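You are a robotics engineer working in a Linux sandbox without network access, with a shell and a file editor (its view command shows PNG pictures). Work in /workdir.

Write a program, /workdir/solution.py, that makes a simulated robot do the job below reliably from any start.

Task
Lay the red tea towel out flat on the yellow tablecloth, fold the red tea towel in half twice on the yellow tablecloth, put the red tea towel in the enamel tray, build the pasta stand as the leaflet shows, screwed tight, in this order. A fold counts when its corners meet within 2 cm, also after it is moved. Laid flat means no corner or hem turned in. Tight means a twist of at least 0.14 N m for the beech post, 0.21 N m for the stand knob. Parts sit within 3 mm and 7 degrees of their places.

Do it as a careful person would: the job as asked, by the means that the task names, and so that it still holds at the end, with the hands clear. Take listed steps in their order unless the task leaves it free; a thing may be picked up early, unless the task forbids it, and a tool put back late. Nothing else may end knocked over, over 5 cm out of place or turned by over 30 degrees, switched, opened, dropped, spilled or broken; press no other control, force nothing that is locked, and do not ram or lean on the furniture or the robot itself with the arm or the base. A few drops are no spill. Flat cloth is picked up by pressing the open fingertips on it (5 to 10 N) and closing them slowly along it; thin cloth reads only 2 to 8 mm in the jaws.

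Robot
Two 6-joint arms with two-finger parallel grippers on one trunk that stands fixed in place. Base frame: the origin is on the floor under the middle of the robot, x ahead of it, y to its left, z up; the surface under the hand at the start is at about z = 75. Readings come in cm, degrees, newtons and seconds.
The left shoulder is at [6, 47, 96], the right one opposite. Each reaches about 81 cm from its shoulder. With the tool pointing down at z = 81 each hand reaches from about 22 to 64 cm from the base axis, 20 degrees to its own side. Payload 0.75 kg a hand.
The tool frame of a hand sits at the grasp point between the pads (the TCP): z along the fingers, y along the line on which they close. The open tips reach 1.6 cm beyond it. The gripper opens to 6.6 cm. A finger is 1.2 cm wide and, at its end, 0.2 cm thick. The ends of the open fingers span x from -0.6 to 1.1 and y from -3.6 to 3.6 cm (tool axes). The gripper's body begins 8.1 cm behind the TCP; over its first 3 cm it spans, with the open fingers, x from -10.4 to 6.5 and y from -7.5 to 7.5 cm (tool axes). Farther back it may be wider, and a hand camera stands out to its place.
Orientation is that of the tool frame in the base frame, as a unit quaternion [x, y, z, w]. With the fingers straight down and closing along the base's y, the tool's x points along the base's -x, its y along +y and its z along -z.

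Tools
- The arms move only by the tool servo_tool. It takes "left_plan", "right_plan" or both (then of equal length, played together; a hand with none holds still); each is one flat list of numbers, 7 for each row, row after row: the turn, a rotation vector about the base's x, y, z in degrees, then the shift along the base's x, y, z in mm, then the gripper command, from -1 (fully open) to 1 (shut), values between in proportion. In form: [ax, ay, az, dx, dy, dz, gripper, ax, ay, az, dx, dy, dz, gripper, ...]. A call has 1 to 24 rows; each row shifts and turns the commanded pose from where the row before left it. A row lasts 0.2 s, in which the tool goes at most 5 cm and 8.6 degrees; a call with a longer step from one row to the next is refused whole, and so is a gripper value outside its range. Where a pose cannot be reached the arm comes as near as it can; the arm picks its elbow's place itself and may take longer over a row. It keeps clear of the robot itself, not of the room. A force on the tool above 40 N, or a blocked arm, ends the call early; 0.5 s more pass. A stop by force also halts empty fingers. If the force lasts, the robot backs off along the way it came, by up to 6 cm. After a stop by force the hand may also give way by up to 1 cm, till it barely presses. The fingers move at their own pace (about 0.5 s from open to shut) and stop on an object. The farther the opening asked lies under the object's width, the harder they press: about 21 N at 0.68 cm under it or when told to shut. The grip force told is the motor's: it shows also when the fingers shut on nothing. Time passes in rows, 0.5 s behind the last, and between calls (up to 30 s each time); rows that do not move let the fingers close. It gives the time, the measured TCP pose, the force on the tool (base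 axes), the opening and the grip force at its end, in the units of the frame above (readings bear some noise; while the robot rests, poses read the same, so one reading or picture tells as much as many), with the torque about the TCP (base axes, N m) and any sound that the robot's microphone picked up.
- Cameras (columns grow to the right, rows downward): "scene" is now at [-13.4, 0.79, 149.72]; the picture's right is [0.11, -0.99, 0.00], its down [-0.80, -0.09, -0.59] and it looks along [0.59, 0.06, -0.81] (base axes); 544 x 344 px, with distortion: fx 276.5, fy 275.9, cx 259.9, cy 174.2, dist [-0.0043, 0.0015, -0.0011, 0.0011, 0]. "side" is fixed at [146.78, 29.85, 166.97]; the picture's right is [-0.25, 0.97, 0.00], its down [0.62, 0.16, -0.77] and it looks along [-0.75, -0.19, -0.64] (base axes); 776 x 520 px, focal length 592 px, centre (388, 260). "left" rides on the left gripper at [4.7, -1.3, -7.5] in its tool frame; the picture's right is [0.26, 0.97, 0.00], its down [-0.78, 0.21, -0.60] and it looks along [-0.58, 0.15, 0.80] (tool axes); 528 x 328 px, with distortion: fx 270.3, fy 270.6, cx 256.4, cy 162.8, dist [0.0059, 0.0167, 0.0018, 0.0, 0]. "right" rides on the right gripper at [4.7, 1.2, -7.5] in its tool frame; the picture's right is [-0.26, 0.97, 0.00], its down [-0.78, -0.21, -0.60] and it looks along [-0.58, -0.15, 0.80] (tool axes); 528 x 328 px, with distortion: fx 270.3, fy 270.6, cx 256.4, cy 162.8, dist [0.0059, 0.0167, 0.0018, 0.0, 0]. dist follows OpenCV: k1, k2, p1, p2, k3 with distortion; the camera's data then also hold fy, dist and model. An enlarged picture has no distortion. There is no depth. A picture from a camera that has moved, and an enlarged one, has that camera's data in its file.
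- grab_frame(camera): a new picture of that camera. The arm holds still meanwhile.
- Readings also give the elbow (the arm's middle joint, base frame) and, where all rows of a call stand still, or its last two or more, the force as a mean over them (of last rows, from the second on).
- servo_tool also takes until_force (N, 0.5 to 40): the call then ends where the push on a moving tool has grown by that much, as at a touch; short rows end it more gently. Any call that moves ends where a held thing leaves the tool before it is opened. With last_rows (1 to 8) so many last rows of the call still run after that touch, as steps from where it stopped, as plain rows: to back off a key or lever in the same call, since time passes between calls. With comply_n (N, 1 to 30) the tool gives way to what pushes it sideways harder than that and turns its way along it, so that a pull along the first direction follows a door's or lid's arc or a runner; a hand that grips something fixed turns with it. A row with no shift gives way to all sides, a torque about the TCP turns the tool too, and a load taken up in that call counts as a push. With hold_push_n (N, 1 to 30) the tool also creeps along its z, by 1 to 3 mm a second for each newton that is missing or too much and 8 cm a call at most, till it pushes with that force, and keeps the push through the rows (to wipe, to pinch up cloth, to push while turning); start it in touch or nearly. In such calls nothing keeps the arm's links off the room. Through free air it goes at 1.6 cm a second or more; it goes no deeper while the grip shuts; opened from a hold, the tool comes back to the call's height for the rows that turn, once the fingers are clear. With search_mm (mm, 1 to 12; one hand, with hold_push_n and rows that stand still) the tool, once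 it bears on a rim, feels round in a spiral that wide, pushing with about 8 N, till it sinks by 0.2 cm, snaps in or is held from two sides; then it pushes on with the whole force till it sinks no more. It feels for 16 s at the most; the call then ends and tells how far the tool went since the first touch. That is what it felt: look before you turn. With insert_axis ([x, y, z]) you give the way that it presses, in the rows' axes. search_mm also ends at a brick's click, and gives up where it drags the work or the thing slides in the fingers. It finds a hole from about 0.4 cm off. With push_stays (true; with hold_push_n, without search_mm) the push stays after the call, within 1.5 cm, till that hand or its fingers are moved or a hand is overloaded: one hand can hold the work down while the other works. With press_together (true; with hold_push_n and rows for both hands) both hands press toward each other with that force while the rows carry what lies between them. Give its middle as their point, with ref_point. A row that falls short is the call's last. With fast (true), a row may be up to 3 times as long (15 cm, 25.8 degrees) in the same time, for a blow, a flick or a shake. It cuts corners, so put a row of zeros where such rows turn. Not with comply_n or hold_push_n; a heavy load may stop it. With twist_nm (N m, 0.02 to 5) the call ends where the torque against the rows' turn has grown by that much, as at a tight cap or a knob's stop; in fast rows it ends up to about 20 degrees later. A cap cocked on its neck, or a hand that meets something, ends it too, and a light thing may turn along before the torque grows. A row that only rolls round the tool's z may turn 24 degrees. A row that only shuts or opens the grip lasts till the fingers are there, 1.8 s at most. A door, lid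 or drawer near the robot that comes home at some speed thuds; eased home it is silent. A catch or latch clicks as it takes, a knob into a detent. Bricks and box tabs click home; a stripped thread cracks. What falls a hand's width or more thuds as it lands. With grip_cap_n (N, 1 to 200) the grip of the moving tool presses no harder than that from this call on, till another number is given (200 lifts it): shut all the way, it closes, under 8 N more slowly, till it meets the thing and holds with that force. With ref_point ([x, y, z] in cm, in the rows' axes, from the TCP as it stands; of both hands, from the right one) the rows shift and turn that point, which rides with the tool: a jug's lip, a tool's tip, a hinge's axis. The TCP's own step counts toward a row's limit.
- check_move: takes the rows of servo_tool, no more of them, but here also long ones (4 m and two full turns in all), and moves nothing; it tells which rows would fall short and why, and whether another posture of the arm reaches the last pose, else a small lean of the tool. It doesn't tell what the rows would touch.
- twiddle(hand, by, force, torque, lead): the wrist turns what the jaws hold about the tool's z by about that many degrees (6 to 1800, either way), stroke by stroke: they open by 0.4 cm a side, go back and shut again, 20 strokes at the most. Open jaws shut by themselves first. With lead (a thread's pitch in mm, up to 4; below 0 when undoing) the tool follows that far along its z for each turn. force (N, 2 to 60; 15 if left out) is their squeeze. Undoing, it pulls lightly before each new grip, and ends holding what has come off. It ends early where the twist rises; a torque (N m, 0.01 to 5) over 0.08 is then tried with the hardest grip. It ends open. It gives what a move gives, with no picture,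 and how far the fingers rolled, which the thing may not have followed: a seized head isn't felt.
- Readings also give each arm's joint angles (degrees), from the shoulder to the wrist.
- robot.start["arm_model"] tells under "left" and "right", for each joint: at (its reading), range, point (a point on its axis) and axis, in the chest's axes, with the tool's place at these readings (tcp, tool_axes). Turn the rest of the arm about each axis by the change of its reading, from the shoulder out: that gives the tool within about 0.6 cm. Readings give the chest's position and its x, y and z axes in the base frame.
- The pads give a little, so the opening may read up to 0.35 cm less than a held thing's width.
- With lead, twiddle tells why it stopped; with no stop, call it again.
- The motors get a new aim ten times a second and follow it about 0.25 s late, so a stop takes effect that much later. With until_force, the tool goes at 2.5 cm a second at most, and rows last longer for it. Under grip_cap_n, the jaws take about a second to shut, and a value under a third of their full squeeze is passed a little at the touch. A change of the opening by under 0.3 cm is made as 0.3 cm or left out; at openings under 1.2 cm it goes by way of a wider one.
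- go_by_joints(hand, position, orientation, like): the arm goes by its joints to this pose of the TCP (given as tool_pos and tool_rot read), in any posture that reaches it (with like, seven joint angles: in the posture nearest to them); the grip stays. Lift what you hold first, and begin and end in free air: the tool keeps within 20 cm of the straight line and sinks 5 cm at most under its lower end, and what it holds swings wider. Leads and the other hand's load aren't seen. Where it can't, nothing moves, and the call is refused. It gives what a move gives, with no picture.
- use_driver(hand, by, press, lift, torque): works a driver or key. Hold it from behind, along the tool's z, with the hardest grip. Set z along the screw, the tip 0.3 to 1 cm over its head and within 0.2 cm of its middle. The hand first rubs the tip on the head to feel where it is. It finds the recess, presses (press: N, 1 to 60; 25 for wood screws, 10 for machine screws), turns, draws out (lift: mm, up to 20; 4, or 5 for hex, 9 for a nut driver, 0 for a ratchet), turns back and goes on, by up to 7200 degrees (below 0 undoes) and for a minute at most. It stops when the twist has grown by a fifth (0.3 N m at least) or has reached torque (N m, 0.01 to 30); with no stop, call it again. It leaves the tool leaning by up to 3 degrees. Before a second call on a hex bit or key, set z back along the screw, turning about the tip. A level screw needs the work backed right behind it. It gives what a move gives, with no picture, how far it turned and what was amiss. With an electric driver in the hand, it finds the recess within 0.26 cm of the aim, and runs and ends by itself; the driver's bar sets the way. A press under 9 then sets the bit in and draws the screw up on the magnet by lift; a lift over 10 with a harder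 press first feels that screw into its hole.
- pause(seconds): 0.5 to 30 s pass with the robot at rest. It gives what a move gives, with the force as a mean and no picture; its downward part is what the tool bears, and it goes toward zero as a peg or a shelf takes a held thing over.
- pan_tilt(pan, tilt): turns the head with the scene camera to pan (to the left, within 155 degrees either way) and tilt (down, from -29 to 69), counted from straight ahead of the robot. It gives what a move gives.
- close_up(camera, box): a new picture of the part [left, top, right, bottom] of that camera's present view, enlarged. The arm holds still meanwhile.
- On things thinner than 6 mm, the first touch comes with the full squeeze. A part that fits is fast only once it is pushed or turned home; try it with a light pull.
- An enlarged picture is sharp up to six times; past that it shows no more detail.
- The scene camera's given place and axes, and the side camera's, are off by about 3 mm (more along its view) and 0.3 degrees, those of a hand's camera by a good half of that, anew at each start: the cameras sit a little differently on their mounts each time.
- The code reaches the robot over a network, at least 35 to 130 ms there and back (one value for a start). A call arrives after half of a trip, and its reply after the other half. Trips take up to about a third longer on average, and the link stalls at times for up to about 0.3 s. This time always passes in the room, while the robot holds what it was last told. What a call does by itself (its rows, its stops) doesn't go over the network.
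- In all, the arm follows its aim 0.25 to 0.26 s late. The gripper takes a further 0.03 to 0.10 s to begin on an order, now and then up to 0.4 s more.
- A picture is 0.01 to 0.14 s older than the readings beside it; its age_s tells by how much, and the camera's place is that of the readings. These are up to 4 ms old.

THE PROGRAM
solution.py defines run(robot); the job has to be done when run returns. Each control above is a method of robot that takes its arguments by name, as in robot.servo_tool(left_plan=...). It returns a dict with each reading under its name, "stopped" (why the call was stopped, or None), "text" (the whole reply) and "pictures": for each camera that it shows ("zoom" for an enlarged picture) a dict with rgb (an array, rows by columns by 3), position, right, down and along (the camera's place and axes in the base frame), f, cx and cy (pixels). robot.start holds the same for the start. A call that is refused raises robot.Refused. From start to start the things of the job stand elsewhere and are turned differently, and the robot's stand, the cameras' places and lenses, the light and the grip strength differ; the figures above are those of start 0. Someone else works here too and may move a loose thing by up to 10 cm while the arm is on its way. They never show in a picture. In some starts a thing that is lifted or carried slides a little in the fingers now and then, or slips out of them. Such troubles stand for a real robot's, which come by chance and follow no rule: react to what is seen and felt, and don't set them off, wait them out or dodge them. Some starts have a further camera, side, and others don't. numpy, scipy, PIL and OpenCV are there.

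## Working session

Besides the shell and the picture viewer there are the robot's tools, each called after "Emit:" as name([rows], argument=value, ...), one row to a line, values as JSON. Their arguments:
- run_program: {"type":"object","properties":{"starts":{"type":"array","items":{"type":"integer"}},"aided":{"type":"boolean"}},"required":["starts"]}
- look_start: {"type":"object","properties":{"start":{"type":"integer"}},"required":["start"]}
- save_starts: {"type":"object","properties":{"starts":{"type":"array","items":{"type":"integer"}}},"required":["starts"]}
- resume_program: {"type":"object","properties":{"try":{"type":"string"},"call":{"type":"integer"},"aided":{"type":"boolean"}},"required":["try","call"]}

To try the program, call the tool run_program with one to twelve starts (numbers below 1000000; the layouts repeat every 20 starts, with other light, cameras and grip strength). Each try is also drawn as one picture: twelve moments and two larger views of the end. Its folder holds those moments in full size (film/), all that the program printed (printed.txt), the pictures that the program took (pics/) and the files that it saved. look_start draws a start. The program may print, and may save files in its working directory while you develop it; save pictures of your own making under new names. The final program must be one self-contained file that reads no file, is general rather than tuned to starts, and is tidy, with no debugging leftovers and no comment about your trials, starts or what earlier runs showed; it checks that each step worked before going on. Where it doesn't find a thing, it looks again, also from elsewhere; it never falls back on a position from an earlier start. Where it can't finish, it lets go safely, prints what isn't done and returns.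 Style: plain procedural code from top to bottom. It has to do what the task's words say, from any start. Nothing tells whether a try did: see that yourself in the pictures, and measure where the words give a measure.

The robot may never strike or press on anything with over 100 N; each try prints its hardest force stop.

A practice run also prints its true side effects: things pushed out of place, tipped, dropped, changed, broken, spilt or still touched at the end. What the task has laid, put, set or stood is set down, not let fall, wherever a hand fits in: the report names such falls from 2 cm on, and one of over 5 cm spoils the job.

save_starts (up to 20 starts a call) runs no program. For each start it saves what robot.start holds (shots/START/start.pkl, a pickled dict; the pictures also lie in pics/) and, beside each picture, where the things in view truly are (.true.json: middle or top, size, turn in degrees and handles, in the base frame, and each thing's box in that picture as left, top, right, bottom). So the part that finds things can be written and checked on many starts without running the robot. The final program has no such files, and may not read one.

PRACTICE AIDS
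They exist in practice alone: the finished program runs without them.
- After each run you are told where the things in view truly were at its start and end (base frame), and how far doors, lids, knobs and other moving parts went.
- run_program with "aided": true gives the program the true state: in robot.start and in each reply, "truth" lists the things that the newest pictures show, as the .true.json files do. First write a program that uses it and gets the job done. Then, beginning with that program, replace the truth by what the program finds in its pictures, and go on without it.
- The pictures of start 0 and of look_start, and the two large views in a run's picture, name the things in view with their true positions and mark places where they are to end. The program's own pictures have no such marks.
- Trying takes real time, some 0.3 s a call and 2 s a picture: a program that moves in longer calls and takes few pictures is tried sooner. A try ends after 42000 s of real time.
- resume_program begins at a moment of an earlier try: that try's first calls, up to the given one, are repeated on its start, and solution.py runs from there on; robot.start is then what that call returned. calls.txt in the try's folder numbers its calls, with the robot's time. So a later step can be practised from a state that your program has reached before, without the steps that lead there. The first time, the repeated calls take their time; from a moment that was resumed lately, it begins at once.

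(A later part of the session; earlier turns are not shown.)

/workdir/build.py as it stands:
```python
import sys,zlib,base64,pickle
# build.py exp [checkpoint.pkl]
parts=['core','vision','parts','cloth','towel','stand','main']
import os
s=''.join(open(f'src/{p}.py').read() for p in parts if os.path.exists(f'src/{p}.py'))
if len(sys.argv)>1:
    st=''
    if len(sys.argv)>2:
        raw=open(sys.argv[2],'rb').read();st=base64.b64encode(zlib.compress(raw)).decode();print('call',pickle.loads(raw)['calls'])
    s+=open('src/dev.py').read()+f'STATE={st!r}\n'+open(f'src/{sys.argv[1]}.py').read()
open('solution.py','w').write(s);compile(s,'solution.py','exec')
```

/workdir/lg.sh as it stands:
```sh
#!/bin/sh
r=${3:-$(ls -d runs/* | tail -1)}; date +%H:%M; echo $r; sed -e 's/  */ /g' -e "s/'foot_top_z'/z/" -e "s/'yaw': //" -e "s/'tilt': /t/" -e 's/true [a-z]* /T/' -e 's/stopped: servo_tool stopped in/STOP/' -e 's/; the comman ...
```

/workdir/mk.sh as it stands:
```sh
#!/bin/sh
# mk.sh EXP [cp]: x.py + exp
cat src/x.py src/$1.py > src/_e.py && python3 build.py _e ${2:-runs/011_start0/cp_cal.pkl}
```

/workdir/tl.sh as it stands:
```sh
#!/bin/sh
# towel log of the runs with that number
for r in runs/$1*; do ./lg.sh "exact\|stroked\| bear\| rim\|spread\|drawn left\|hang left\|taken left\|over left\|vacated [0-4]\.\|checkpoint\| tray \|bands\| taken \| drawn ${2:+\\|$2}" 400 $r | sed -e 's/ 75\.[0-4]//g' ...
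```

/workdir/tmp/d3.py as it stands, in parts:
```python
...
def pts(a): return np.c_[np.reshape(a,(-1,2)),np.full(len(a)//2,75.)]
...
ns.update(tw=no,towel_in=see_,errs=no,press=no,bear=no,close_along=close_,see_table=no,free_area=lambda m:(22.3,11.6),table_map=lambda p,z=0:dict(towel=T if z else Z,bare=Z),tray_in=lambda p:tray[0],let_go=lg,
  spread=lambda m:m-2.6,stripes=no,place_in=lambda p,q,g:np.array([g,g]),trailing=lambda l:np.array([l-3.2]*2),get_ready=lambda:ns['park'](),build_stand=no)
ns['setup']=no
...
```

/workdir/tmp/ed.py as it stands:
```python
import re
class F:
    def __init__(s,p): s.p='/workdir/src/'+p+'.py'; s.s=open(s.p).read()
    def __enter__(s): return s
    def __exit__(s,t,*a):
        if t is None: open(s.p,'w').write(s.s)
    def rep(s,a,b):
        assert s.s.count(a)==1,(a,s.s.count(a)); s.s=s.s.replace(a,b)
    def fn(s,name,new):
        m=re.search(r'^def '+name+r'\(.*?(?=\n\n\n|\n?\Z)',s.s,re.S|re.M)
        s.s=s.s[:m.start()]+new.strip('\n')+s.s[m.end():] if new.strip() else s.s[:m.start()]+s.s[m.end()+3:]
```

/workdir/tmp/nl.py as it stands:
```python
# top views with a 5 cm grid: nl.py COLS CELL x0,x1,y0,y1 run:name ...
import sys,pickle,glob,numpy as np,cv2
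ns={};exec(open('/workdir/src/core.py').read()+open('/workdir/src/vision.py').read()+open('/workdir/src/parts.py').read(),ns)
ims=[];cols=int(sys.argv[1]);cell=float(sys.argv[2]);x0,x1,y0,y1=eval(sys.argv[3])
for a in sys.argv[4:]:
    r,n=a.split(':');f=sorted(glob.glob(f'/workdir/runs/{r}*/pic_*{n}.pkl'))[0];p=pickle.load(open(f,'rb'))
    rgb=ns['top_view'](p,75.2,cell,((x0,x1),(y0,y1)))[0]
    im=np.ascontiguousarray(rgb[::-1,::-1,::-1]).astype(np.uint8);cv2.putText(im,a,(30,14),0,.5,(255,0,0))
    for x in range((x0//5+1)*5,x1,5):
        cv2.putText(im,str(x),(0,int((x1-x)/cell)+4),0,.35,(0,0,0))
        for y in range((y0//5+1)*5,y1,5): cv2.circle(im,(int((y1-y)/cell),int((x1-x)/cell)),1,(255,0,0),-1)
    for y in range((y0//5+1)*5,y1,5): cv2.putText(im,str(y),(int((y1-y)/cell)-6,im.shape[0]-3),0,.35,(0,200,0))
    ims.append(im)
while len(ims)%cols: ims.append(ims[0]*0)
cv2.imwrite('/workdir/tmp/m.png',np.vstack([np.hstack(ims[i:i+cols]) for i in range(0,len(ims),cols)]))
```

```bash
cd /workdir && cat src/core.py
```

```text
import cv2
import numpy as np
from scipy import fft
from scipy.optimize import least_squares
from scipy.spatial import ConvexHull
from scipy.spatial.transform import Rotation

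# Lengths are in cm and angles in degrees, in the base frame as the scene camera sees it.
HANDS = ("left", "right")
JOINTS = [0, 1, 3, 4, 5, 6]
UP = np.array([0.0, 0.0, 1.0])
ORIGIN = np.zeros(3)
LEVEL = np.eye(3)
TABLE = 75.0
OPEN = 6.6
TIP = 1.6
REACH = 59.5  # from the shoulder to the wrist
PLAY = np.array([0.13, 1.05, 0.36, 0.1, 0.14, 0.12])  # how far each joint trails its aim by friction
SAG = np.array([0, 1.0, 0, 0, 0, 0])  # how far each joint hangs under its aim
STIFFNESS = np.array([3.0, 10.0, 10.0, 0.7, 2.0, 0.7])  # of the joints, in N cm per square degree

S = {}  # what is known of the robot and the things


class Failed(Exception):
    """A step could not be done."""


def need(done, what):
    if not done:
        raise Failed(what)


def attempt(step, *args, tries=3):
    """Does a step, and begins it again if it fails."""
    for _ in range(tries - 1):
        try:
            return step(*args)
        except Failed as problem:
            print(f"Trying again: {problem}.")
            log('AGAIN', problem)
    return step(*args)


# ---------------------------------------------------------------- geometry

def vec(*a):
    return np.array(a, float)


def unit(v):
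    v = np.asarray(v, float)
    return v / (np.linalg.norm(v, axis=-1, keepdims=True) + 1e-12)


def norm(v):
    return float(np.linalg.norm(v))


def rot(v):
    """Rotation matrix of a rotation vector."""
    return cv2.Rodrigues(np.radians(np.asarray(v, float)))[0]


def rotvec(R):
    return Rotation.from_matrix(R).as_rotvec(degrees=True)


def turn_onto(a, b):
    """The smallest rotation that takes the direction a to b."""
    normal = np.cross(unit(a), unit(b))
    return rot(unit(normal) * angle(a, b))


def angle(a, b):
    return float(np.degrees(np.arccos(np.clip(unit(a) @ unit(b), -1, 1))))


def heading(yaw):
    return vec(np.cos(np.radians(yaw)), np.sin(np.radians(yaw)), 0)


def bearing(v):
    return float(np.degrees(np.arctan2(v[1], v[0])))


def wrap(a, period=360):
    return (a + period / 2) % period - period / 2


def at_height(p, z):
    return vec(p[0], p[1], z)


def apart(a, b):
    """Level distance."""
    return float(np.hypot(a[0] - b[0], a[1] - b[1]))


def tool(yaw, lean=0.0):
    """Fingers down, the hand camera looking toward yaw, the fingers leaning that way by lean."""
    return rot(yaw * UP) @ rot((0, -lean, 0)) @ np.diag([-1.0, 1.0, -1.0])


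# ---------------------------------------------------------------- arm model

def forward(hand, q):
    """Tool position, tool axes and Jacobian at the joint angles q, as the motors tell them."""
    m = S["model"][hand]
    R, t = LEVEL, ORIGIN
    axes, points = [], []
    for a, c, d in zip(m["axis"], m["point"], q - m["at"]):
        axes.append(R @ a)
        points.append(R @ c + t)
        turn = rot(a * d)
        R, t = R @ turn, t + R @ (c - turn @ c)
    p, axes = R @ m["tcp"] + t, np.array(axes)
    return p, R @ m["axes"], np.vstack([np.radians(np.cross(axes, p - np.array(points))).T, axes.T])


def actual(hand, q, errors=None):
    """The same for the real arm: errors holds its joint offsets, its base's shift and tilt, and its sag."""
    e = S["errors"][hand] if errors is None else errors
    upper, fore, wrist = np.sin(np.radians([q[1] + 11, q[1] + q[2], q[1] + q[2] + q[4]]))
    p, R, J = forward(hand, q + e[:6] + vec(0, e[11] * (upper + fore - 1.4) / 2, e[12] * (fore - 1), 0, e[13] * wrist, 0))
    tilt = rot((e[9], e[10], 0))
    return tilt @ (p - shoulder(hand)) + shoulder(hand) + e[6:9], tilt @ R, J


def shoulder(hand):
    return S["model"][hand]["point"][1]


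def inverse(hand, p, R, q, model=actual, stiff=0.3):
    """Joint angles near q for a tool pose, and whether they reach it."""
    low, high = S["model"][hand]["range"].T
    weight = vec(1, 1, 1, stiff, stiff, stiff)
    q = np.array(q, float)
    for _ in range(40):
        p0, R0, J = model(hand, q)
        e = np.r_[p - p0, rotvec(R @ R0.T)] * weight
        if norm(e) < 0.002:
            break
        J = J * weight[:, None]
        step = np.linalg.solve(J.T @ J + 1e-4 * np.eye(6), J.T @ e)
        q = np.clip(q + step * min(1, 20 / (abs(step).max() + 1e-9)), low + 3, high - 3)
    return q, norm(e) < 0.05


def posture(hand, p, R):
    """Joint angles with the elbow up and the wrist bent down for a tool pose, or None."""
    m = S["model"][hand]
    way = bearing(p - 20 * R[:, 2] - shoulder(hand))
    base = m["at"][0] + wrap(way - bearing(m["point"][4] - shoulder(hand))) * np.sign(m["axis"][0][2])
    seeds = [vec(base, 25, 70, 0, 70, roll) for roll in range(-150, 151, 30)]
    q, reached = inverse(hand, p, R, min(seeds, key=lambda s: norm(rotvec(forward(hand, s)[1] @ R.T))))
    return q if reached and q[2] > 24 and q[4] > 12 and abs(q[3]) < 110 else None


def setup(robot):
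    start = robot.start
    S.clear()
    S.update(robot=robot, model={}, errors={}, mount={}, lens={}, q={}, slack={}, grip={}, opening={}, force={}, sights={}, held={},
             built=[], filled=[], strays=set())
    origin, axes = vec(*start["chest position"]), np.array(start["chest axes"], float).T
    for hand in HANDS:
        m = start["arm_model"][hand]
        S["model"][hand] = dict(
            at=vec(*m["at"])[JOINTS], range=np.array(m["range"])[JOINTS],
            point=np.array(m["point"])[JOINTS] @ axes.T + origin, axis=unit(np.array(m["axis"])[JOINTS] @ axes.T),
            tcp=axes @ m["tcp"] + origin, axes=Rotation.from_matrix(axes @ np.array(m["tool_axes"]).T).as_matrix())
        S["errors"][hand], S["slack"][hand], S["sights"][hand] = np.zeros(14), np.zeros(6), []
        S["grip"][hand] = start[hand + "_opening"]
    note(start)
    S["aim"] = {hand: forward(hand, S["q"][hand])[1] for hand in HANDS}


def note(reply):
    """Keeps the readings of a reply; the joint angles are sharpened by the finer tool readings."""
    for hand in HANDS:
        if hand + "_tool_pos" in reply:
            q = vec(*reply[hand + "_joint angles"])[JOINTS]
            p, R, J = forward(hand, q)
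            e = np.r_[reply[hand + "_tool_pos"] - p, rotvec(Rotation.from_quat(reply[hand + "_tool_rot"]).as_matrix() @ R.T)]
            weight = vec(5, 5, 5, 1, 1, 1)
            J = J * weight[:, None]
            S["q"][hand] = q + np.linalg.solve(J.T @ J + np.eye(6), J.T @ (e * weight))
            S["opening"][hand] = reply[hand + "_opening"]
            S["force"][hand] = vec(*reply.get(hand + "_mean force", reply[hand + "_contact_force"]))
            S["reply"] = reply
    return reply


def track(reply, args):
    """Follows how the tools are told to stand; a stop sets the aim of both arms to where they are."""
    for hand in HANDS:
        for turn in np.reshape(args.get(hand + "_plan", []), (-1, 7))[:, :3]:
            S["aim"][hand] = rot(turn) @ S["aim"][hand]
        if reply.get("stopped"):
            S["aim"][hand], S["slack"][hand] = forward(hand, S["q"][hand])[1], np.zeros(6)
    return reply


def call(name, **args):
    return track(note(getattr(S["robot"], name)(**args)), args)


def pose(hand):
    return actual(hand, S["q"][hand])[:2]


# ---------------------------------------------------------------- moving

def row(a, b, opening, share=1.0):
    """A row of servo_tool that goes that share of the way from the aim a to the aim b."""
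    turn, shift = rotvec(b[1] @ a[1].T), 10 * (b[0] - a[0])
    return [float(v) for v in (*turn * share, *shift * share, np.clip(1 - 2 * opening / OPEN, -1, 1))]


def still(openings):
    """Rows in which only the fingers move."""
    return sum((row((ORIGIN, LEVEL), (ORIGIN, LEVEL), opening) for opening in openings), [])


def go_to(hand, q):
    """Takes the arm to these joint angles by its joints; after this it is known exactly how the tool is aimed."""
    p, R, _ = forward(hand, q - SAG)
    call("go_by_joints", hand=hand, position=p.tolist(), orientation=Rotation.from_matrix(R).as_quat().tolist(), like=np.insert(q, 2, 0).tolist())
    S["aim"][hand], S["slack"][hand] = R, np.zeros(6)


def follow(ways, openings=None, rest=1, free=True, **options):
    """Takes the arms along ways, {hand: [joint angles, ...]}, in step, leading each joint by its friction.

    With free false, what an arm falls short of its way is remembered as the push that it keeps up.
    """
    S["grip"].update(openings or {})
    targets, runs, plans, size = {}, {}, {hand: [] for hand in ways}, 3 if options.get("fast") else 1
    for hand, way in ways.items():
        q, slack, run = S["q"][hand], S["slack"][hand], np.zeros(6)
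        targets[hand] = [q + slack]
        for k, step in enumerate(way):
            slack = np.clip(np.clip(slack, -PLAY, PLAY) + PLAY * (step - q) / 0.03, -PLAY, PLAY)
            targets[hand] += [q + slack] * (k == 0) + [step + slack]
            q, run = step, run * (run * (step - q) >= 0) + step - q
        runs[hand] = run
    aims = {hand: [forward(hand, q) for q in qs] for hand, qs in targets.items()}
    if all(abs(qs[1] - qs[0]).max() < 0.5 for qs in targets.values()):
        aims = {hand: poses[:1] + poses[2:] for hand, poses in aims.items()}
    for k in range(1, min(map(len, aims.values()))):
        whole = [row(poses[k - 1], poses[k], 0) for poses in aims.values()]
        n = int(max(max(norm(r[:3]) / 8.4, norm(r[3:6]) / 49) for r in whole) / size) + 1
        for hand, poses in aims.items():
            plans[hand] += row(poses[k - 1], poses[k], S["grip"][hand], 1 / n) * n
    plans = {hand + "_plan": rows + still([S["grip"][hand]] * rest) for hand, rows in plans.items()}
    for first in range(0, min(map(len, plans.values())), 24 * 7):
        reply = call("servo_tool", **{name: rows[first:first + 24 * 7] for name, rows in plans.items()}, **options)
        if reply["stopped"]:
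            break
    for hand, run in runs.items():
        slack = targets[hand][-1] - S["q"][hand]
        followed = (abs(run) > 0.7) | ((S["q"][hand] - ways[hand][-1] + run) * np.sign(run) > 0.1) & (abs(run) > 0.03)
        if not reply["stopped"]:
            S["slack"][hand] = np.where(followed, PLAY * np.sign(run), np.clip(slack, -PLAY, PLAY)) if free else slack
        if S["q"][hand][2] < 17:  # a straight elbow might go on to bend the wrong way
            log('STRAIGHT', hand, S["q"][hand], ways[hand][-1])
            go_to(hand, ways[hand][-1] + max(32 - ways[hand][-1][2], 0) * vec(0, -0.5, 1, 0, -0.5, 0))
    return reply


def lines(paths, step=3.0):
    """Joint angles along straight lines from where the tools are through their poses, {hand: [(p, R), ...]}, in step."""
    paths = {hand: [pose(hand), *poses] for hand, poses in paths.items()}
    ways = {hand: [S["q"][hand]] for hand in paths}
    for leg in range(1, min(map(len, paths.values()))):
        legs = {hand: (*path[leg - 1], path[leg][0] - path[leg - 1][0], rotvec(path[leg][1] @ path[leg - 1][1].T)) for hand, path in paths.items()}
        n = int(max(max(norm(by) / step, norm(turn) / min(max(7.5, 1.6 * step), 4 * step)) for _, _, by, turn in legs.values())) + 1
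        for hand, (p, R, by, turn) in legs.items():
            for k in range(1, n + 1):
                q, reached = inverse(hand, p + by * k / n, rot(turn * k / n) @ R, ways[hand][-1])
                if not reached and norm(actual(hand, q)[0] - p - by * k / n) > 0.7:
                    raise Failed(f"the {hand} arm does not reach {np.round(p + by).tolist()}")
                ways[hand].append(q)
    return {hand: way[1:] for hand, way in ways.items()}


def carry(paths, step=2.5, least=0.08, **options):
    """Takes what the hands hold along their paths, and tells whether they still hold it."""
    ways = lines(paths, step)
    for _ in range(4):
        stopped = follow(ways, **options)["stopped"]
        if not stopped or min(S["opening"][hand] for hand in ways) < least:
            break
        done = int(np.argmin(sum(np.linalg.norm(np.array(way) - S["q"][hand], axis=1) for hand, way in ways.items())))
        ways = {hand: way[min(done + 1, len(way) - 1):] for hand, way in ways.items()}
    return min(S["opening"][hand] for hand in ways) >= least


def straight(hand, poses, step=3.0):
    return lines({hand: poses}, step)[hand]


def move(hand, p, R=None, step=3.0, opening=None, **options):
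    R = pose(hand)[1] if R is None else R
    return follow({hand: straight(hand, [(np.array(p, float), R)], step)}, None if opening is None else {hand: opening}, **options)


def shift(hand, by, **options):
    return move(hand, pose(hand)[0] + by, **options)


def drawn_in(hand, p, R, spare=1.0):
    """The point p, drawn level toward the shoulder as far as it takes to reach it."""
    arm = p - 20 * R[:, 2] - shoulder(hand)
    room = np.sqrt((REACH - spare) ** 2 - arm[2] ** 2)
    return p - at_height(arm, 0) * max(0, 1 - room / apart(arm, ORIGIN))


def column(hand, q, height, step):
    """Joint angles that take the tool straight up from where it is at q to height."""
    p, R, _ = actual(hand, q)
    way = [q]
    for z in np.linspace(p[2], height, int(max(height - p[2], 0) / step + 0.9) + 1)[1:]:
        way.append(inverse(hand, drawn_in(hand, at_height(p, z), R), R, way[-1])[0])
    return way


def route(hand, p, R, height, step):
    """Joint angles that take the tool up to height, across by the joints, and down to the pose."""
    goal = posture(hand, np.array(p, float), R)
    if goal is None:
        raise Failed(f"the {hand} arm does not reach {np.round(p).tolist()}")
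    way, down = column(hand, S["q"][hand], height, step), column(hand, goal, height, step)[::-1]
    q0, a, b = way[-1], actual(hand, way[-1])[0], actual(hand, down[0])[0]
    n = int(max(1.2 * norm(b - a) / step, abs(down[0] - q0).max() / (2 * step))) + 1
    for k in range(1, n + 1):
        q = q0 + (down[0] - q0) * k / n
        here, axes, _ = actual(hand, q)
        way.append(inverse(hand, at_height(here, max(here[2], a[2] + (b[2] - a[2]) * k / n)), axes, q)[0])
    return way[1:] + down[1:]


def together(ways, openings=None, **options):
    """Follows ways of unequal length."""
    n = max(map(len, ways.values()))
    return follow({hand: way + way[-1:] * (n - len(way)) for hand, way in ways.items()}, openings, **options)


def travel(goals, height=0.0, step=4.5, opening=None, **options):
    """Takes the tools through free air, at height or above, to their poses, {hand: (p, R)}."""
    openings = None if opening is None else dict.fromkeys(goals, opening)
    reply = together({hand: route(hand, p, R, height, step) for hand, (p, R) in goals.items()}, openings, **options)
    need(not reply["stopped"], "an arm was stopped on its way")


def rise(hands, height, step=4.0, **options):
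    return together({hand: column(hand, S["q"][hand], height, step) for hand in hands}, **options)


def settle(hand, p, R, within=0.06, point=ORIGIN, tries=6, along=ORIGIN):
    """Brings the tool, and most exactly its point (tool axes), to the pose against the joints' friction; errors along matter less."""
    scale = LEVEL - 0.75 * np.outer(along, along)
    for _ in range(tries):
        here, axes, J = actual(hand, S["q"][hand])
        off, turned = p + R @ point - here - axes @ point, rotvec(R @ axes.T)
        if norm(scale @ off) < within and norm(turned) < 0.6 + 3 * within:
            return True
        if norm(off) > 0.8 or norm(turned) > 2:
            move(hand, p, R, step=0.8)
            continue
        J = np.vstack([scale @ (J[:3] + np.radians(np.cross(J[3:].T, axes @ point)).T), 0.06 * J[3:]])
        wanted, best = np.r_[scale @ off, 0.06 * turned], None
        for choice in range(1, 64):
            used = np.array([choice >> j & 1 for j in range(6)], bool)
            step = np.zeros(6)
            step[used] = np.linalg.lstsq(J[:, used], wanted, rcond=None)[0]
            doubt = 0.04 + np.maximum(0.14 - abs(step), 0) + 0.08 * abs(np.sign(step) * PLAY - S["slack"][hand])
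            cost = norm(J @ step - wanted) ** 2 + norm(doubt * used * np.linalg.norm(J, axis=0)) ** 2
            if best is None or cost < best[0]:
                best = cost, step
        follow({hand: [S["q"][hand] + best[1]]})
    return False


def reach(goals, within=0.4, step=3.0, **options):
    """Moves straight to the poses, {hand: (p, R)}, and moves on if the soft joints leave a tool short of its pose."""
    for _ in range(3):
        reply = follow(lines({hand: [goal] for hand, goal in goals.items()}, step), **options)
        goals = {hand: goal for hand, goal in goals.items() if norm(pose(hand)[0] - goal[0]) > within}
        if reply["stopped"] or not goals:
            break
    return reply


def pushed(hand, way):
    """Notes that the joints are loaded by a push of the tool along way."""
    torque = actual(hand, S["q"][hand])[2][:3].T @ unit(way)
    S["slack"][hand] = PLAY * np.clip(torque / 0.1, -1, 1)


def bias(hand, push):
    """Takes the lead out of the joints and sets their aims so that the tool pushes with that force where it is."""
    q = S["q"][hand]
    aim = q + actual(hand, q)[2][:3].T @ push / STIFFNESS
    rows = row(forward(hand, q + S["slack"][hand]), forward(hand, aim), S["grip"][hand])
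    if not call("servo_tool", **{hand + "_plan": rows})["stopped"]:
        S["slack"][hand] = aim - S["q"][hand]


def grip(hand, opening, **options):
    """Moves only the fingers, and returns the opening that they reach."""
    S["grip"][hand] = opening
    call("servo_tool", **{hand + "_plan": still([opening] * 2)}, **options)
    return S["opening"][hand]
```

```bash
cd /workdir && python3 - <<'E'
import re
s=open('tmp/d3.py').read()
s=s.replace("stripes=no,place_in=lambda p,q,g:np.array([g,g]),","pattern_of=lambda t:[np.zeros(int(10*ns['sides_of'](t['corners'])[0]))]*5,top_check=no,overhang=lambda p,g:(pts((21.8,14.3,21.8,14.3+(27.5 if len(p[0])>330 else 19))),g),")
open('tmp/d3.py','w').write(s)
E
./mk.sh t1; python3 tmp/d3.py 2>&1 | tail -60
```

```text
call 52
see lay_flat [34. 20. 42. 32. 31. 40. 25. 30.]
see take_diagonal [42. 19. 55. 15. 68. 26. 55. 28.]
see take_diagonal [42. 19. 55. 15. 68. 26. 55. 28.]
see take_diagonal [26.  14.5 45.  14.  68.  26.  45.  28. ]
see lay_flat [27. 24. 44. 14. 44. 47. 27. 40.]
see draw_up [22. 14. 54. 14. 54. 42. 22. 42.]
see lay_flat [26. 15. 62. 16. 60. 37. 27. 34.]
Trying again: the towel does not lie flat.
see lay_flat [26. 15. 62. 16. 60. 37. 27. 34.]
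see bring_near [26. 15. 62. 16. 60. 37. 27. 34.]
see draw_up [22. 14. 54. 14. 54. 42. 22. 42.]
see lay_flat [25.5 14.5 63.  14.5 63.  42.2 25.5 42.2]
see bring_near [25.5 14.5 63.  14.5 63.  42.2 25.5 42.2]
see draw_up [22. 14. 35. 14. 35. 42. 22. 42.]
see turn_round [25. 14. 44. 14. 44. 42. 25. 42.]
see bring_near [25. 14. 44. 14. 44. 42. 25. 42.]
Trying again: the towel does not lie evenly.
see bring_near [25.5 15.  53.  15.  53.  34.  25.5 34. ]
see draw_up [22. 13. 31. 13. 31. 32. 22. 32.]
see draw_into_tray [24.5 13.  38.5 13.  38.5 32.  24.5 32. ]
The folded towel is in the tray and the pasta stand is built.
let down ['left']
let down ['left']
let down ['right']
let down ['right']
let down ['left', 'right']
let down ['left', 'right']
```

```bash
cd /workdir && cat tmp/p1.py; python3 tmp/p1.py
```

```text
import sys,pickle,numpy as np;sys.path.append('/workdir/tmp');import u
np.set_printoptions(precision=2,suppress=True)
ns={};exec(''.join(open(f'/workdir/src/{p}.py').read() for p in('core','vision','parts','cloth','towel')),ns)
for k in('tw','hs','errs'):ns[k]=lambda *a:0
ns['log']=print;globals().update(ns)
P=lambda r,n:pickle.load(open(f'/workdir/runs/{r}/pic_{n:04d}_scene.pkl','rb'))
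for r,e,a,bs in(('075_start1',22.5,105,((124,4.5),(130,2))),('075_start2',22.1,124,((143,6.5),(147,5)))):
    S['edge']=e;pat=pattern_of(towel_in(P(r,a)))
    for b,g in bs:
        ns['see_table']=lambda:P(r,b);s,o=overhang(pat,g);print(s[:,1],o)
pattern [374, 373, 378, 374, 372]
bands [5.4 6.  6.7 6.8 6.5] guess 5.5
[11.8 38.8] [4.4 5.5]
bands [3.  3.5 4.1 4.1 3.6] guess 3.0
[12.2 39.6] [2.  2.6]
pattern [369, 371, 374, 368, 370]
bands [6.6 7.3 8.2 8.4 8.5] guess 7.5
[11.  37.4] [5.6 7.5]
bands [5.2 5.7 6.5 6.6 6.4] guess 6.0
[11.2 38.4] [4.2 5.4]
```

```bash
cd /workdir && python3 - <<'E'
import sys;sys.path.append('tmp')
from ed import F
with F('towel') as f:
    f.rep("np.mean(guess) + 1) - 1","np.mean(guess) + 1.6) - 1")
    f.rep("SPARE = {1: 1.25,","SPARE = {1: 1.35,")
E
./mk.sh t1
```

```text
call 52
```

Emit:
run_program(starts=[2,3], aided=true)

```text
start 2: the program ran to its end; ended at 341 s after 206 calls; force stops 0; side effects: none; picture: runs/076_start2/film.png
truly, at the start (base frame, cm): red tea towel middle [39.4, 23.3, 76.2], its own corners [[22.1, 29.7, 75.1], [22.0, 16.5, 75.1], [56.8, 18.7, 75.1], [54.0, 33.0, 75.1]], 48% lying open; yellow tablecloth top [58.6, 16.1, 75.0], turned -90.0 degrees; towel tray top [41.1, 51.1, 75.4], turned -90.0 degrees; marble foot middle [50.1, 3.1, 77.6], turned -90.0 degrees; walnut hub middle [34.6, 5.1, 77.0], turned -90.0 degrees; brass washer middle [49.1, -12.9, 76.9], turned -90.0 degrees; drying rod middle [36.1, -2.4, 77.1], turned -90.0 degrees; drying rod middle [36.1, -6.2, 77.1], turned -90.0 degrees; drying rod middle [36.1, -10.0, 77.1], turned -90.0 degrees; drying rod middle [36.1, -13.8, 77.1], turned -90.0 degrees; drying rod middle [36.1, -17.6, 77.1], turned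 -90.0 degrees; drying rod middle [36.1, -21.4, 77.1], turned -90.0 degrees; drying rod middle [36.1, -25.2, 77.1], turned -90.0 degrees; drying rod middle [36.1, -29.0, 77.1], turned -90.0 degrees; beech post middle [55.6, -17.8, 77.7], turned 0.0 degrees; stand knob middle [49.1, -20.9, 77.4], turned -90.0 degrees
truly, at the end (base frame, cm): red tea towel middle [34.0, 27.2, 75.2], its own corners [[26.0, 39.5, 75.5], [27.1, 13.4, 75.8], [23.1, 14.6, 75.1], [23.9, 41.3, 75.1]], 54% lying open; yellow tablecloth top [58.6, 16.1, 75.0], turned -90.0 degrees; towel tray top [41.1, 51.2, 75.4], turned -91.0 degrees; marble foot middle [50.1, 3.1, 77.6], turned -90.0 degrees; walnut hub middle [34.6, 5.1, 77.0], turned -90.0 degrees; brass washer middle [49.1, -12.9, 76.9], turned -90.0 degrees; drying rod middle [36.1, -2.4, 77.1], turned -90.0 degrees; drying rod middle [36.1, -6.2, 77.1], turned -90.0 degrees; drying rod middle [36.1, -10.0, 77.1], turned -90.0 degrees; drying rod middle [36.1, -13.8, 77.1], turned -90.0 degrees; drying rod middle [36.1, -17.6, 77.1], turned -90.0 degrees; drying rod middle [36.1, -21.4, 77.1], turned -90.0 degrees; drying rod middle [36.1, -25.2, 77.1], turned -90.0 degrees; drying rod middle [36.1, -29.0, 77.1], turned -90.0 degrees; beech post middle [55.6, -17.8, 77.7], turned 0.0 degrees; stand knob middle [49.1, -20.9, 77.4], turned -90.0 degrees
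Trying again: the towel does not lie flat.
Trying again: the towel does not lie evenly.
Trying again: the towel does not lie evenly.
Stopped, because the towel does not lie evenly. Not done: laying the towel flat, folding it twice and putting it in the tray; building the pasta stand.

start 3: the program ran to its end; ended at 470 s after 278 calls; force stops 0; side effects: none; picture: runs/076_start3/film.png
truly, at the start (base frame, cm): red tea towel middle [46.3, 26.5, 75.9], its own corners [[29.9, 33.9, 75.1], [28.1, 20.8, 75.1], [63.4, 20.1, 75.1], [61.7, 34.9, 75.1]], 51% lying open; yellow tablecloth top [58.6, 16.1, 75.0], turned -90.0 degrees; towel tray top [41.3, 52.3, 75.4], turned -93.0 degrees; marble foot middle [50.1, 3.1, 77.6], turned -90.0 degrees; walnut hub middle [34.6, 5.1, 77.0], turned -90.0 degrees; brass washer middle [49.1, -12.9, 76.9], turned -90.0 degrees; drying rod middle [36.1, -2.4, 77.1], turned -90.0 degrees; drying rod middle [36.1, -6.2, 77.1], turned -90.0 degrees; drying rod middle [36.1, -10.0, 77.1], turned -90.0 degrees; drying rod middle [36.1, -13.8, 77.1], turned -90.0 degrees; drying rod middle [36.1, -17.6, 77.1], turned -90.0 degrees; drying rod middle [36.1, -21.4, 77.1], turned -90.0 degrees; drying rod middle [36.1, -25.2, 77.1], turned -90.0 degrees; drying rod middle [36.1, -29.0, 77.1], turned -90.0 degrees; beech post middle [55.6, -17.8, 77.7], turned 0.0 degrees; stand knob middle [49.1, -20.9, 77.4], turned -90.0 degrees
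truly, at the end (base frame, cm): red tea towel middle [39.9, 48.6, 76.3], its own corners [[31.0, 43.6, 75.5], [34.7, 46.8, 75.9], [31.5, 40.0, 78.5], [29.1, 43.2, 77.5]], 29% lying open; yellow tablecloth top [58.6, 16.1, 75.0], turned -90.0 degrees; towel tray top [41.6, 51.9, 75.4], turned -93.0 degrees; marble foot middle [50.1, 3.1, 77.6], turned -90.0 degrees; walnut hub middle [34.6, 5.1, 77.0], turned -90.0 degrees; brass washer middle [49.1, -12.9, 76.9], turned -90.0 degrees; drying rod middle [36.1, -2.4, 77.1], turned -90.0 degrees; drying rod middle [36.1, -6.2, 77.1], turned -90.0 degrees; drying rod middle [36.1, -10.0, 77.1], turned -90.0 degrees; drying rod middle [36.1, -13.8, 77.1], turned -90.0 degrees; drying rod middle [36.1, -17.6, 77.1], turned -90.0 degrees; drying rod middle [36.1, -21.4, 77.1], turned -90.0 degrees; drying rod middle [36.1, -25.2, 77.1], turned -90.0 degrees; drying rod middle [36.1, -29.0, 77.1], turned -90.0 degrees; beech post middle [55.6, -17.8, 77.7], turned 0.0 degrees; stand knob middle [49.1, -20.9, 77.4], turned -90.0 degrees
Trying again: the towel does not lie flat.
Trying again: the towel is not in the tray.
Trying again: the towel does not lie evenly.
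Stopped, because the towel does not lie evenly. Not done: laying the towel flat, folding it twice and putting it in the tray; building the pasta stand.
```

```bash
cd /workdir; ./tl.sh 076
```

```text
22:34
runs/076_start2
35#26 left [-0.24 -0.31 -0.3 1.74 -1.61 1.25 -0.65 0.55 -0.06 0. 0.42 -0.02 0.15 -0.13]
82#45 right [0.92 0.04 -0.03 -4.17 -0.25 2.11 -0.64 1.14 -0.28 -0.33 -0.07 0.15 0.39 -0.18]
93#48 edge 22.1 11.7
105#58 seen 22.4 16.8|57.2 18.9|54.4 33.2|22.5 29.9|open 0.48 seen (21.4 16.8) (57.6 17.2) (54.5 32.5) (23.3 30.2)
105#58 flat? [1.48 12.04 6.44 14.2] 0.58 0.45
119#67 seen 24.1 16.9|60.5 20.6|59.3 33.5|25.2 32.2|open 0.57 seen (23.7 17.0) (60.2 18.0) (58.2 33.7) (26.2 33.8)
132#75 seen 25.6 13.8|60.5 20.6|59.3 33.5|25.2 32.2|open 0.6 seen (25.5 13.8) (60.4 18.0) (58.2 33.8) (25.7 33.7)
144#82 STOP row 11 (left hand): the held thing left the tool
146#84 pinched left [30.1 31.5] t-0.10 o0.5 right [30. 16.9] t-0.40 o0.28
165#96 hang 26.2 12.6 112.2|26.5 14.8 80.4|27.5 38.6 82.3|24.1 35.9 111.0|open 0.12 
173#100 seen 20.7 13.2 71.5|55.9 14.6|52.0 41.9|21.0 37.5 70.6|open 0.9 seen (21.5 13.5) (54.8 14.6) (52.0 39.2) (21.1 37.4)
188#109 seen 27.8 12.6 75.9|65.7 14.2|62.0 41.8|25.9 39.0|open 1.0 seen (27.6 12.3) (64.6 14.2) (61.8 39.4) (27.2 39.0)
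188#109 flat? [0.67 2.32 3.11 0.98] 0.42 0.93
188#109 AGAIN the towel does not lie flat
188#110 seen 27.8 12.6 75.9|65.7 14.2|62.0 41.8|25.9 39.0|open 1.0 seen (27.6 12.3) (64.7 14.2) (61.8 39.4) (27.1 39.1)
188#110 flat? [0.58 2.29 2.96 0.97] 0.43 0.93
203#120 seen 25.3 14.2 75.9|63.2 12.4|62.8 40.5|25.7 39.1|open 0.99 seen (25.0 14.2) (62.0 12.5) (61.8 39.7) (28.2 39.4)
216#127 pinched left [32.5 36.7] t0.05 o0.25 right [29.7 16.3] t-0.69 o0.29
235#140 hang 26.4 12.8 112.3|27.3 16.1 80.2|24.5 40.5 80.7|23.7 40.0 110.7|open 0.09 
243#144 seen 21.5 14.9 69.5|54.3 15.3|53.4 43.2|21.3 41.9 69.0|open 0.89 seen (21.5 15.7) (52.9 15.4) (52.4 43.3) (21.4 42.0)
257#152 seen 26.1 15.2 75.7|64.0 14.9|63.4 43.0|25.9 42.0|open 1.0 seen (25.6 15.0) (62.6 15.0) (62.3 43.0) (26.1 42.3)
257#152 flat? [0.71 -0.29 1.5 0.41] 0.58 0.95
257#153 sides [37.05 27.97 36.27 27.29] 0.66 0.95
257#153 pattern [374, 373, 377, 373, 370]
272#161 pinched left [30.8 40.5] t0.16 o0.28 right [30.3 17.8] t-0.12 o0.4
277#165 hang [32.6 32.56]
280#166 hang 25.4 15.3 109.7|24.9 15.8 78.1|24.2 42.0 78.4|25.1 40.1 110.8|open 0.09 
292#171 over [8.1 7.4] hang [31.3 30.85] sides [14.6 41.4]
293#173 over [8. 7.3] hang [31.41 30.69] sides [14.6 41.4]
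301#177 over 21.8 14.1 77.2|20.7 14.9 66.7|21.8 42.4 67.5|23.1 40.0 78.2|open 0.36 
307#181 seen 20.5 14.1 70.1|21.0 14.8 66.5|21.8 42.5 67.5|20.1 40.2 69.5|open 0.35 seen (21.4 14.6) (32.6 13.5) (32.8 41.7) (21.4 41.1)
307#182 TOP [8.3 8.8] bottom [8. 7.3] total [15.76 15.33] sides [14.4 41.6]
320#191 seen 27.5 13.7 75.8|23.5 14.8|24.3 41.5|26.4 39.8 75.5|open 0.54 seen (23.1 14.8) (44.4 13.0) (43.5 41.4) (24.0 41.6)
320#191 sides [21.43 28.43 19.51 26.79] 1.0 1.04
320#191 ERR now 01:4.2(4.0,-1.2) 32:2.8(2.1,-1.8)
320#191 AGAIN the towel does not lie evenly
320#192 seen 27.5 13.7 75.8|23.5 14.8|24.3 41.5|26.4 39.8 75.5|open 0.54 seen (23.0 14.8) (44.4 13.0) (43.5 41.4) (24.0 41.6)
320#192 sides [21.44 28.43 19.48 26.81] 0.97 1.04
320#192 ERR now 01:4.2(4.0,-1.2) 32:2.8(2.1,-1.8)
320#192 AGAIN the towel does not lie evenly
320#193 seen 27.5 13.7 75.8|23.5 14.8|24.3 41.5|26.4 39.8 75.5|open 0.54 seen (23.1 14.8) (44.4 13.0) (43.5 41.4) (24.0 41.6)
320#193 sides [21.44 28.46 19.46 26.82] 1.17 1.04
320#193 ERR now 01:4.2(4.0,-1.2) 32:2.8(2.1,-1.8)
332#202 FAILED the towel does not lie evenly
22:34
runs/076_start3
35#25 left [-0.89 -0.11 -0.43 3.65 2.95 2.74 0.6 0.55 -0.17 -0.29 0.43 0.06 0.18 0.3]
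84#44 right [-0.48 0.03 -0.07 2.02 2.59 0.8 0.4 -0.02 -0.19 0.05 -0.1 0.01 0.31 -0.24]
94#47 edge 21.7 11.5
106#57 seen 28.5 21.1|63.8 20.4|62.1 35.1|30.3 34.1|open 0.51 seen (27.7 20.6) (63.7 18.9) (61.3 33.8) (29.8 36.9)
106#57 flat? [1.67 12.57 6. 11.31] 0.53 0.49
120#66 seen 26.4 14.4|63.6 20.4|62.4 34.8|30.3 34.0|open 0.64 seen (25.5 14.0) (63.2 18.5) (61.4 34.3) (29.7 37.1)
134#74 pinched left [33.7 33.9 75.] t0.35 o0.96 right [30.3 17.] t-0.23 o0.27
148#83 hang 26.2 12.3 110.9|26.0 16.6 79.8|28.4 41.0 81.6|25.1 34.0 112.7|open 0.09 
157#87 seen 22.2 15.2 70.2|54.8 15.3|53.4 43.1|21.3 35.0 71.0|open 0.88 seen (21.1 15.5) (53.5 15.3) (51.9 42.8) (21.4 38.3)
171#95 seen 26.4 15.3|64.3 14.8|63.5 42.9|26.9 35.8|open 0.97 seen (25.8 15.0) (62.8 14.6) (61.7 42.5) (26.9 39.1)
171#95 flat? [0.61 -0.17 2.77 3.54] 0.49 0.9
171#95 AGAIN the towel does not lie flat
171#96 seen 26.4 15.3|64.3 14.8|63.5 42.9|26.9 35.8|open 0.97 seen (25.8 14.9) (62.8 14.6) (61.7 42.4) (26.9 39.1)
171#96 flat? [0.65 -0.13 2.74 3.47] 0.52 0.9
185#105 pinched left [31.3 36.7] t0.40 o1.35 right [30.5 17.1] t-0.25 o0.24
201#115 hang 26.3 13.2 111.9|26.2 15.8 79.7|28.2 42.2 82.2|25.4 35.8 112.7|open 0.07 
210#119 seen 21.7 13.9 69.7|54.3 17.8|50.6 45.5|21.7 40.6 66.4|open 0.87 seen (21.1 14.7) (52.9 17.4) (49.0 45.0) (20.5 40.7)
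224#127 seen 27.5 15.2|65.4 17.1|63.3 45.0|25.6 42.8|open 1.0 seen (27.1 15.0) (64.1 17.1) (61.4 44.7) (25.2 42.2)
224#127 flat? [0.65 -0.08 1.39 0.41] 0.38 0.95
237#136 seen 26.0 14.1|64.0 15.9|62.2 43.9|24.6 42.1|open 1.0 seen (25.6 13.8) (62.6 15.7) (60.3 43.4) (24.1 41.8)
237#136 sides [37.04 27.74 36.3 28.05] 0.38 0.95
237#136 pattern [373, 372, 374, 370, 369]
250#143 pinched left [28.8 40.5 75.] t0.26 o0.24 right [30.1 16.9] t0.11 o0.42
255#147 hang [32.86 33.19]
258#148 hang 25.6 15.6 110.2|28.1 15.8 78.4|21.7 38.5 76.7|25.1 42.0 110.8|open 0.13 
270#153 over [7.7 9.6] hang [31.64 33.88] sides [11.2 37.8]
271#155 over [6.3 7.3] hang [30.75 34.3] sides [12.2 39.]
279#159 over 23.9 12.2 77.7|21.4 12.4 67.4|21.6 39.9 67.5|19.4 39.4 77.9|open 0.39 
285#163 seen 23.6 12.3 75.5|21.3 12.3 67.4|21.6 39.9 67.4|21.4 38.4 68.4|open 0.38 seen (21.2 12.1) (33.6 11.8) (31.9 39.7) (21.0 38.2)
285#164 TOP [7.2 8.9] bottom [6.3 7.3] total [12.83 16.36] sides [11.8 39.]
299#173 seen 33.7 12.2|24.6 12.6|24.8 39.1|26.4 38.0|open 0.54 seen (24.1 12.5) (45.2 11.1) (43.4 39.1) (24.5 38.7)
299#173 sides [21.15 28.1 18.9 26.18] 0.97 1.02
299#173 ERR now 01:9.1(9.1,-0.3) 32:2.0(1.6,-1.1)
319#184 seen 36.3 21.4|30.8 28.6|54.4 44.0|54.3 42.1|open 0.55 seen (42.1 11.3) (62.3 27.9) (53.5 43.3) (29.9 28.4)
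337#193 seen 25.3 26.6|25.9 35.6|53.5 33.4|52.2 31.9|open 0.56 seen (22.9 14.8) (50.6 14.7) (52.4 32.4) (24.9 35.3)
350#201 seen 28.1 26.4|28.6 35.5|56.5 33.0|55.3 31.6|open 0.55 seen (25.8 14.8) (53.4 14.5) (55.5 32.3) (27.6 35.1)
350#201 sides [27.65 17.93 28.06 20.33] 0.48 1.01
350#201 ERR now 01:9.0(-0.5,-9.0) 32:1.9(-1.2,-1.5)
350#201 pattern [276, 272, 270, 271, 276]
369#210 pinched left [32.6 33.2 75.] t-1.23 o0.27 right [31.1 16.9] t-0.77 o0.45
373#213 hang [23.09 22.27]
376#214 hang 23.5 25.2 100.2|24.9 33.8 100.9|25.2 32.5 76.6|30.2 27.9 77.8|open 0.1 
386#219 over [7.8 10.9] hang [22.75 25.43] sides [12.4 32.6]
390#223 over [3.9 5.9] hang [21.89 25.29] sides [13.2 32.8]
392#225 over [3.3 4.4] hang [21.46 25.91] sides [14. 33.6]
393#227 over [2.9 3.4] hang [21.01 25.84] sides [14.6 34.2]
400#231 over 21.7 25.4 78.3|21.4 34.0 79.7|20.5 34.5 74.3|21.8 32.6 74.8|open 0.26 
407#235 seen 21.8 24.4 75.5|19.7 32.5 74.5|20.4 34.5 74.7|21.7 32.6 74.9|open 0.27 seen (21.6 14.3) (33.4 15.2) (30.5 35.3) (21.7 33.8)
407#236 TOP [1.9 1.9] bottom [2.9 3.4] total [3.21 9.11] sides [14.8 34.2]
421#246 seen 29.8 23.9 75.7|27.4 31.8|28.2 33.8|29.6 31.9|open 0.27 seen (29.7 14.4) (41.4 14.4) (38.5 34.6) (26.7 32.2)
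421#246 sides [11.78 20.38 12.11 18.08] 0.85 0.94
421#246 ERR now 01:8.3(2.4,-7.9) 32:2.3(1.4,-1.8) 03:8.1(0.2,-8.1) 12:2.2(-0.8,-2.0) 02:10.0(1.6,-9.9) 13:2.2(-2.2,-0.2)
449#261 in 39.9 53.6 75.9|37.1 46.6 77.7|34.6 49.8 78.2|36.3 50.5 76.1|open 0.29 
449#261 ERR in 01:7.8(2.8,7.0) 32:2.8(1.7,0.7) 03:4.8(3.6,3.2) 12:4.0(2.5,-3.1) 02:7.0(5.3,3.9) 13:4.2(0.8,-3.8)
449#263 [10.79 11.52 0.]
449#263 AGAIN the towel is not in the tray
449#264 seen 39.9 53.6 75.9|37.1 46.6 77.7|34.6 49.8 78.2|36.3 50.5 76.1|open 0.29 seen (38.1 48.4) (54.8 52.6) (54.0 63.0) (41.8 66.3)
449#264 sides [17.26 10.41 12.61 18.29] 9.0 1.06
449#264 ERR now 01:7.8(2.8,7.0) 32:2.8(1.7,0.7) 03:4.8(3.6,3.2) 12:4.0(2.5,-3.1) 02:7.0(5.3,3.9) 13:4.2(0.8,-3.8)
449#264 AGAIN the towel does not lie evenly
449#265 seen 39.9 53.6 75.9|37.1 46.6 77.7|34.6 49.8 78.2|36.3 50.5 76.1|open 0.29 seen (38.2 48.4) (54.9 52.6) (54.0 63.0) (41.8 66.3)
449#265 sides [17.25 10.45 12.62 18.27] 9.0 1.06
449#265 ERR now 01:7.8(2.8,7.0) 32:2.8(1.7,0.7) 03:4.8(3.6,3.2) 12:4.0(2.5,-3.1) 02:7.0(5.3,3.9) 13:4.2(0.8,-3.8)
462#274 FAILED the towel does not lie evenly
```

```bash
cd /workdir && ls runs/076_start2 | tr '\n' ' '; python3 tmp/nl.py 3 0.08 17,50,8,48 076_start2:0153_scene 076_start2:0181_scene 076_start2:0191_scene 076_start3:0155_scene 076_start3:0163_scene 076_start3:0173_scene
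```

```text
calls.txt cp_cal.pkl cp_failed.pkl cp_flat.pkl cp_fold1.pkl film film.png log.txt moves.pkl pic_0004_scene.pkl pic_0005_scene.pkl pic_0006_scene.pkl pic_0007_scene.pkl pic_0008_scene.pkl pic_0009_scene.pkl pic_0010_scene.pkl pic_0011_scene.pkl pic_0012_scene.pkl pic_0014_left.pkl pic_0016_left.pkl pic_0018_left.pkl pic_0020_left.pkl pic_0022_left.pkl pic_0024_left.pkl pic_0026_left.pkl pic_0030_right.pkl pic_0032_right.pkl pic_0034_right.pkl pic_0036_right.pkl pic_0039_right.pkl pic_0042_right.pkl pic_0045_right.pkl pic_0048_scene.pkl pic_0049_scene.pkl pic_0051_scene.pkl pic_0057_scene.pkl pic_0058_scene.pkl pic_0059_scene.pkl pic_0061_scene.pkl pic_0067_scene.pkl pic_0069_scene.pkl pic_0075_scene.pkl pic_0077_scene.pkl pic_0100_scene.pkl pic_0102_scene.pkl pic_0109_scene.pkl pic_0110_scene.pkl pic_0111_scene.pkl pic_0113_scene.pkl pic_0120_scene.pkl pic_0122_scene.pkl pic_0144_scene.pkl pic_0146_scene.pkl pic_0152_scene.pkl pic_0153_scene.pkl pic_0155_scene.pkl pic_0165_scene.pkl pic_0171_scene.pkl pic_0173_scene.pkl pic_0177_scene.pkl pic_0181_scene.pkl pic_0182_scene.pkl pic_0183_scene.pkl pic_0185_scene.pkl pic_0191_scene.pkl pic_0192_scene.pkl pic_0193_scene.pkl pic_0194_scene.pkl pic_0196_scene.pkl pic_0202_scene.pkl pics printed.txt solution.py 
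```

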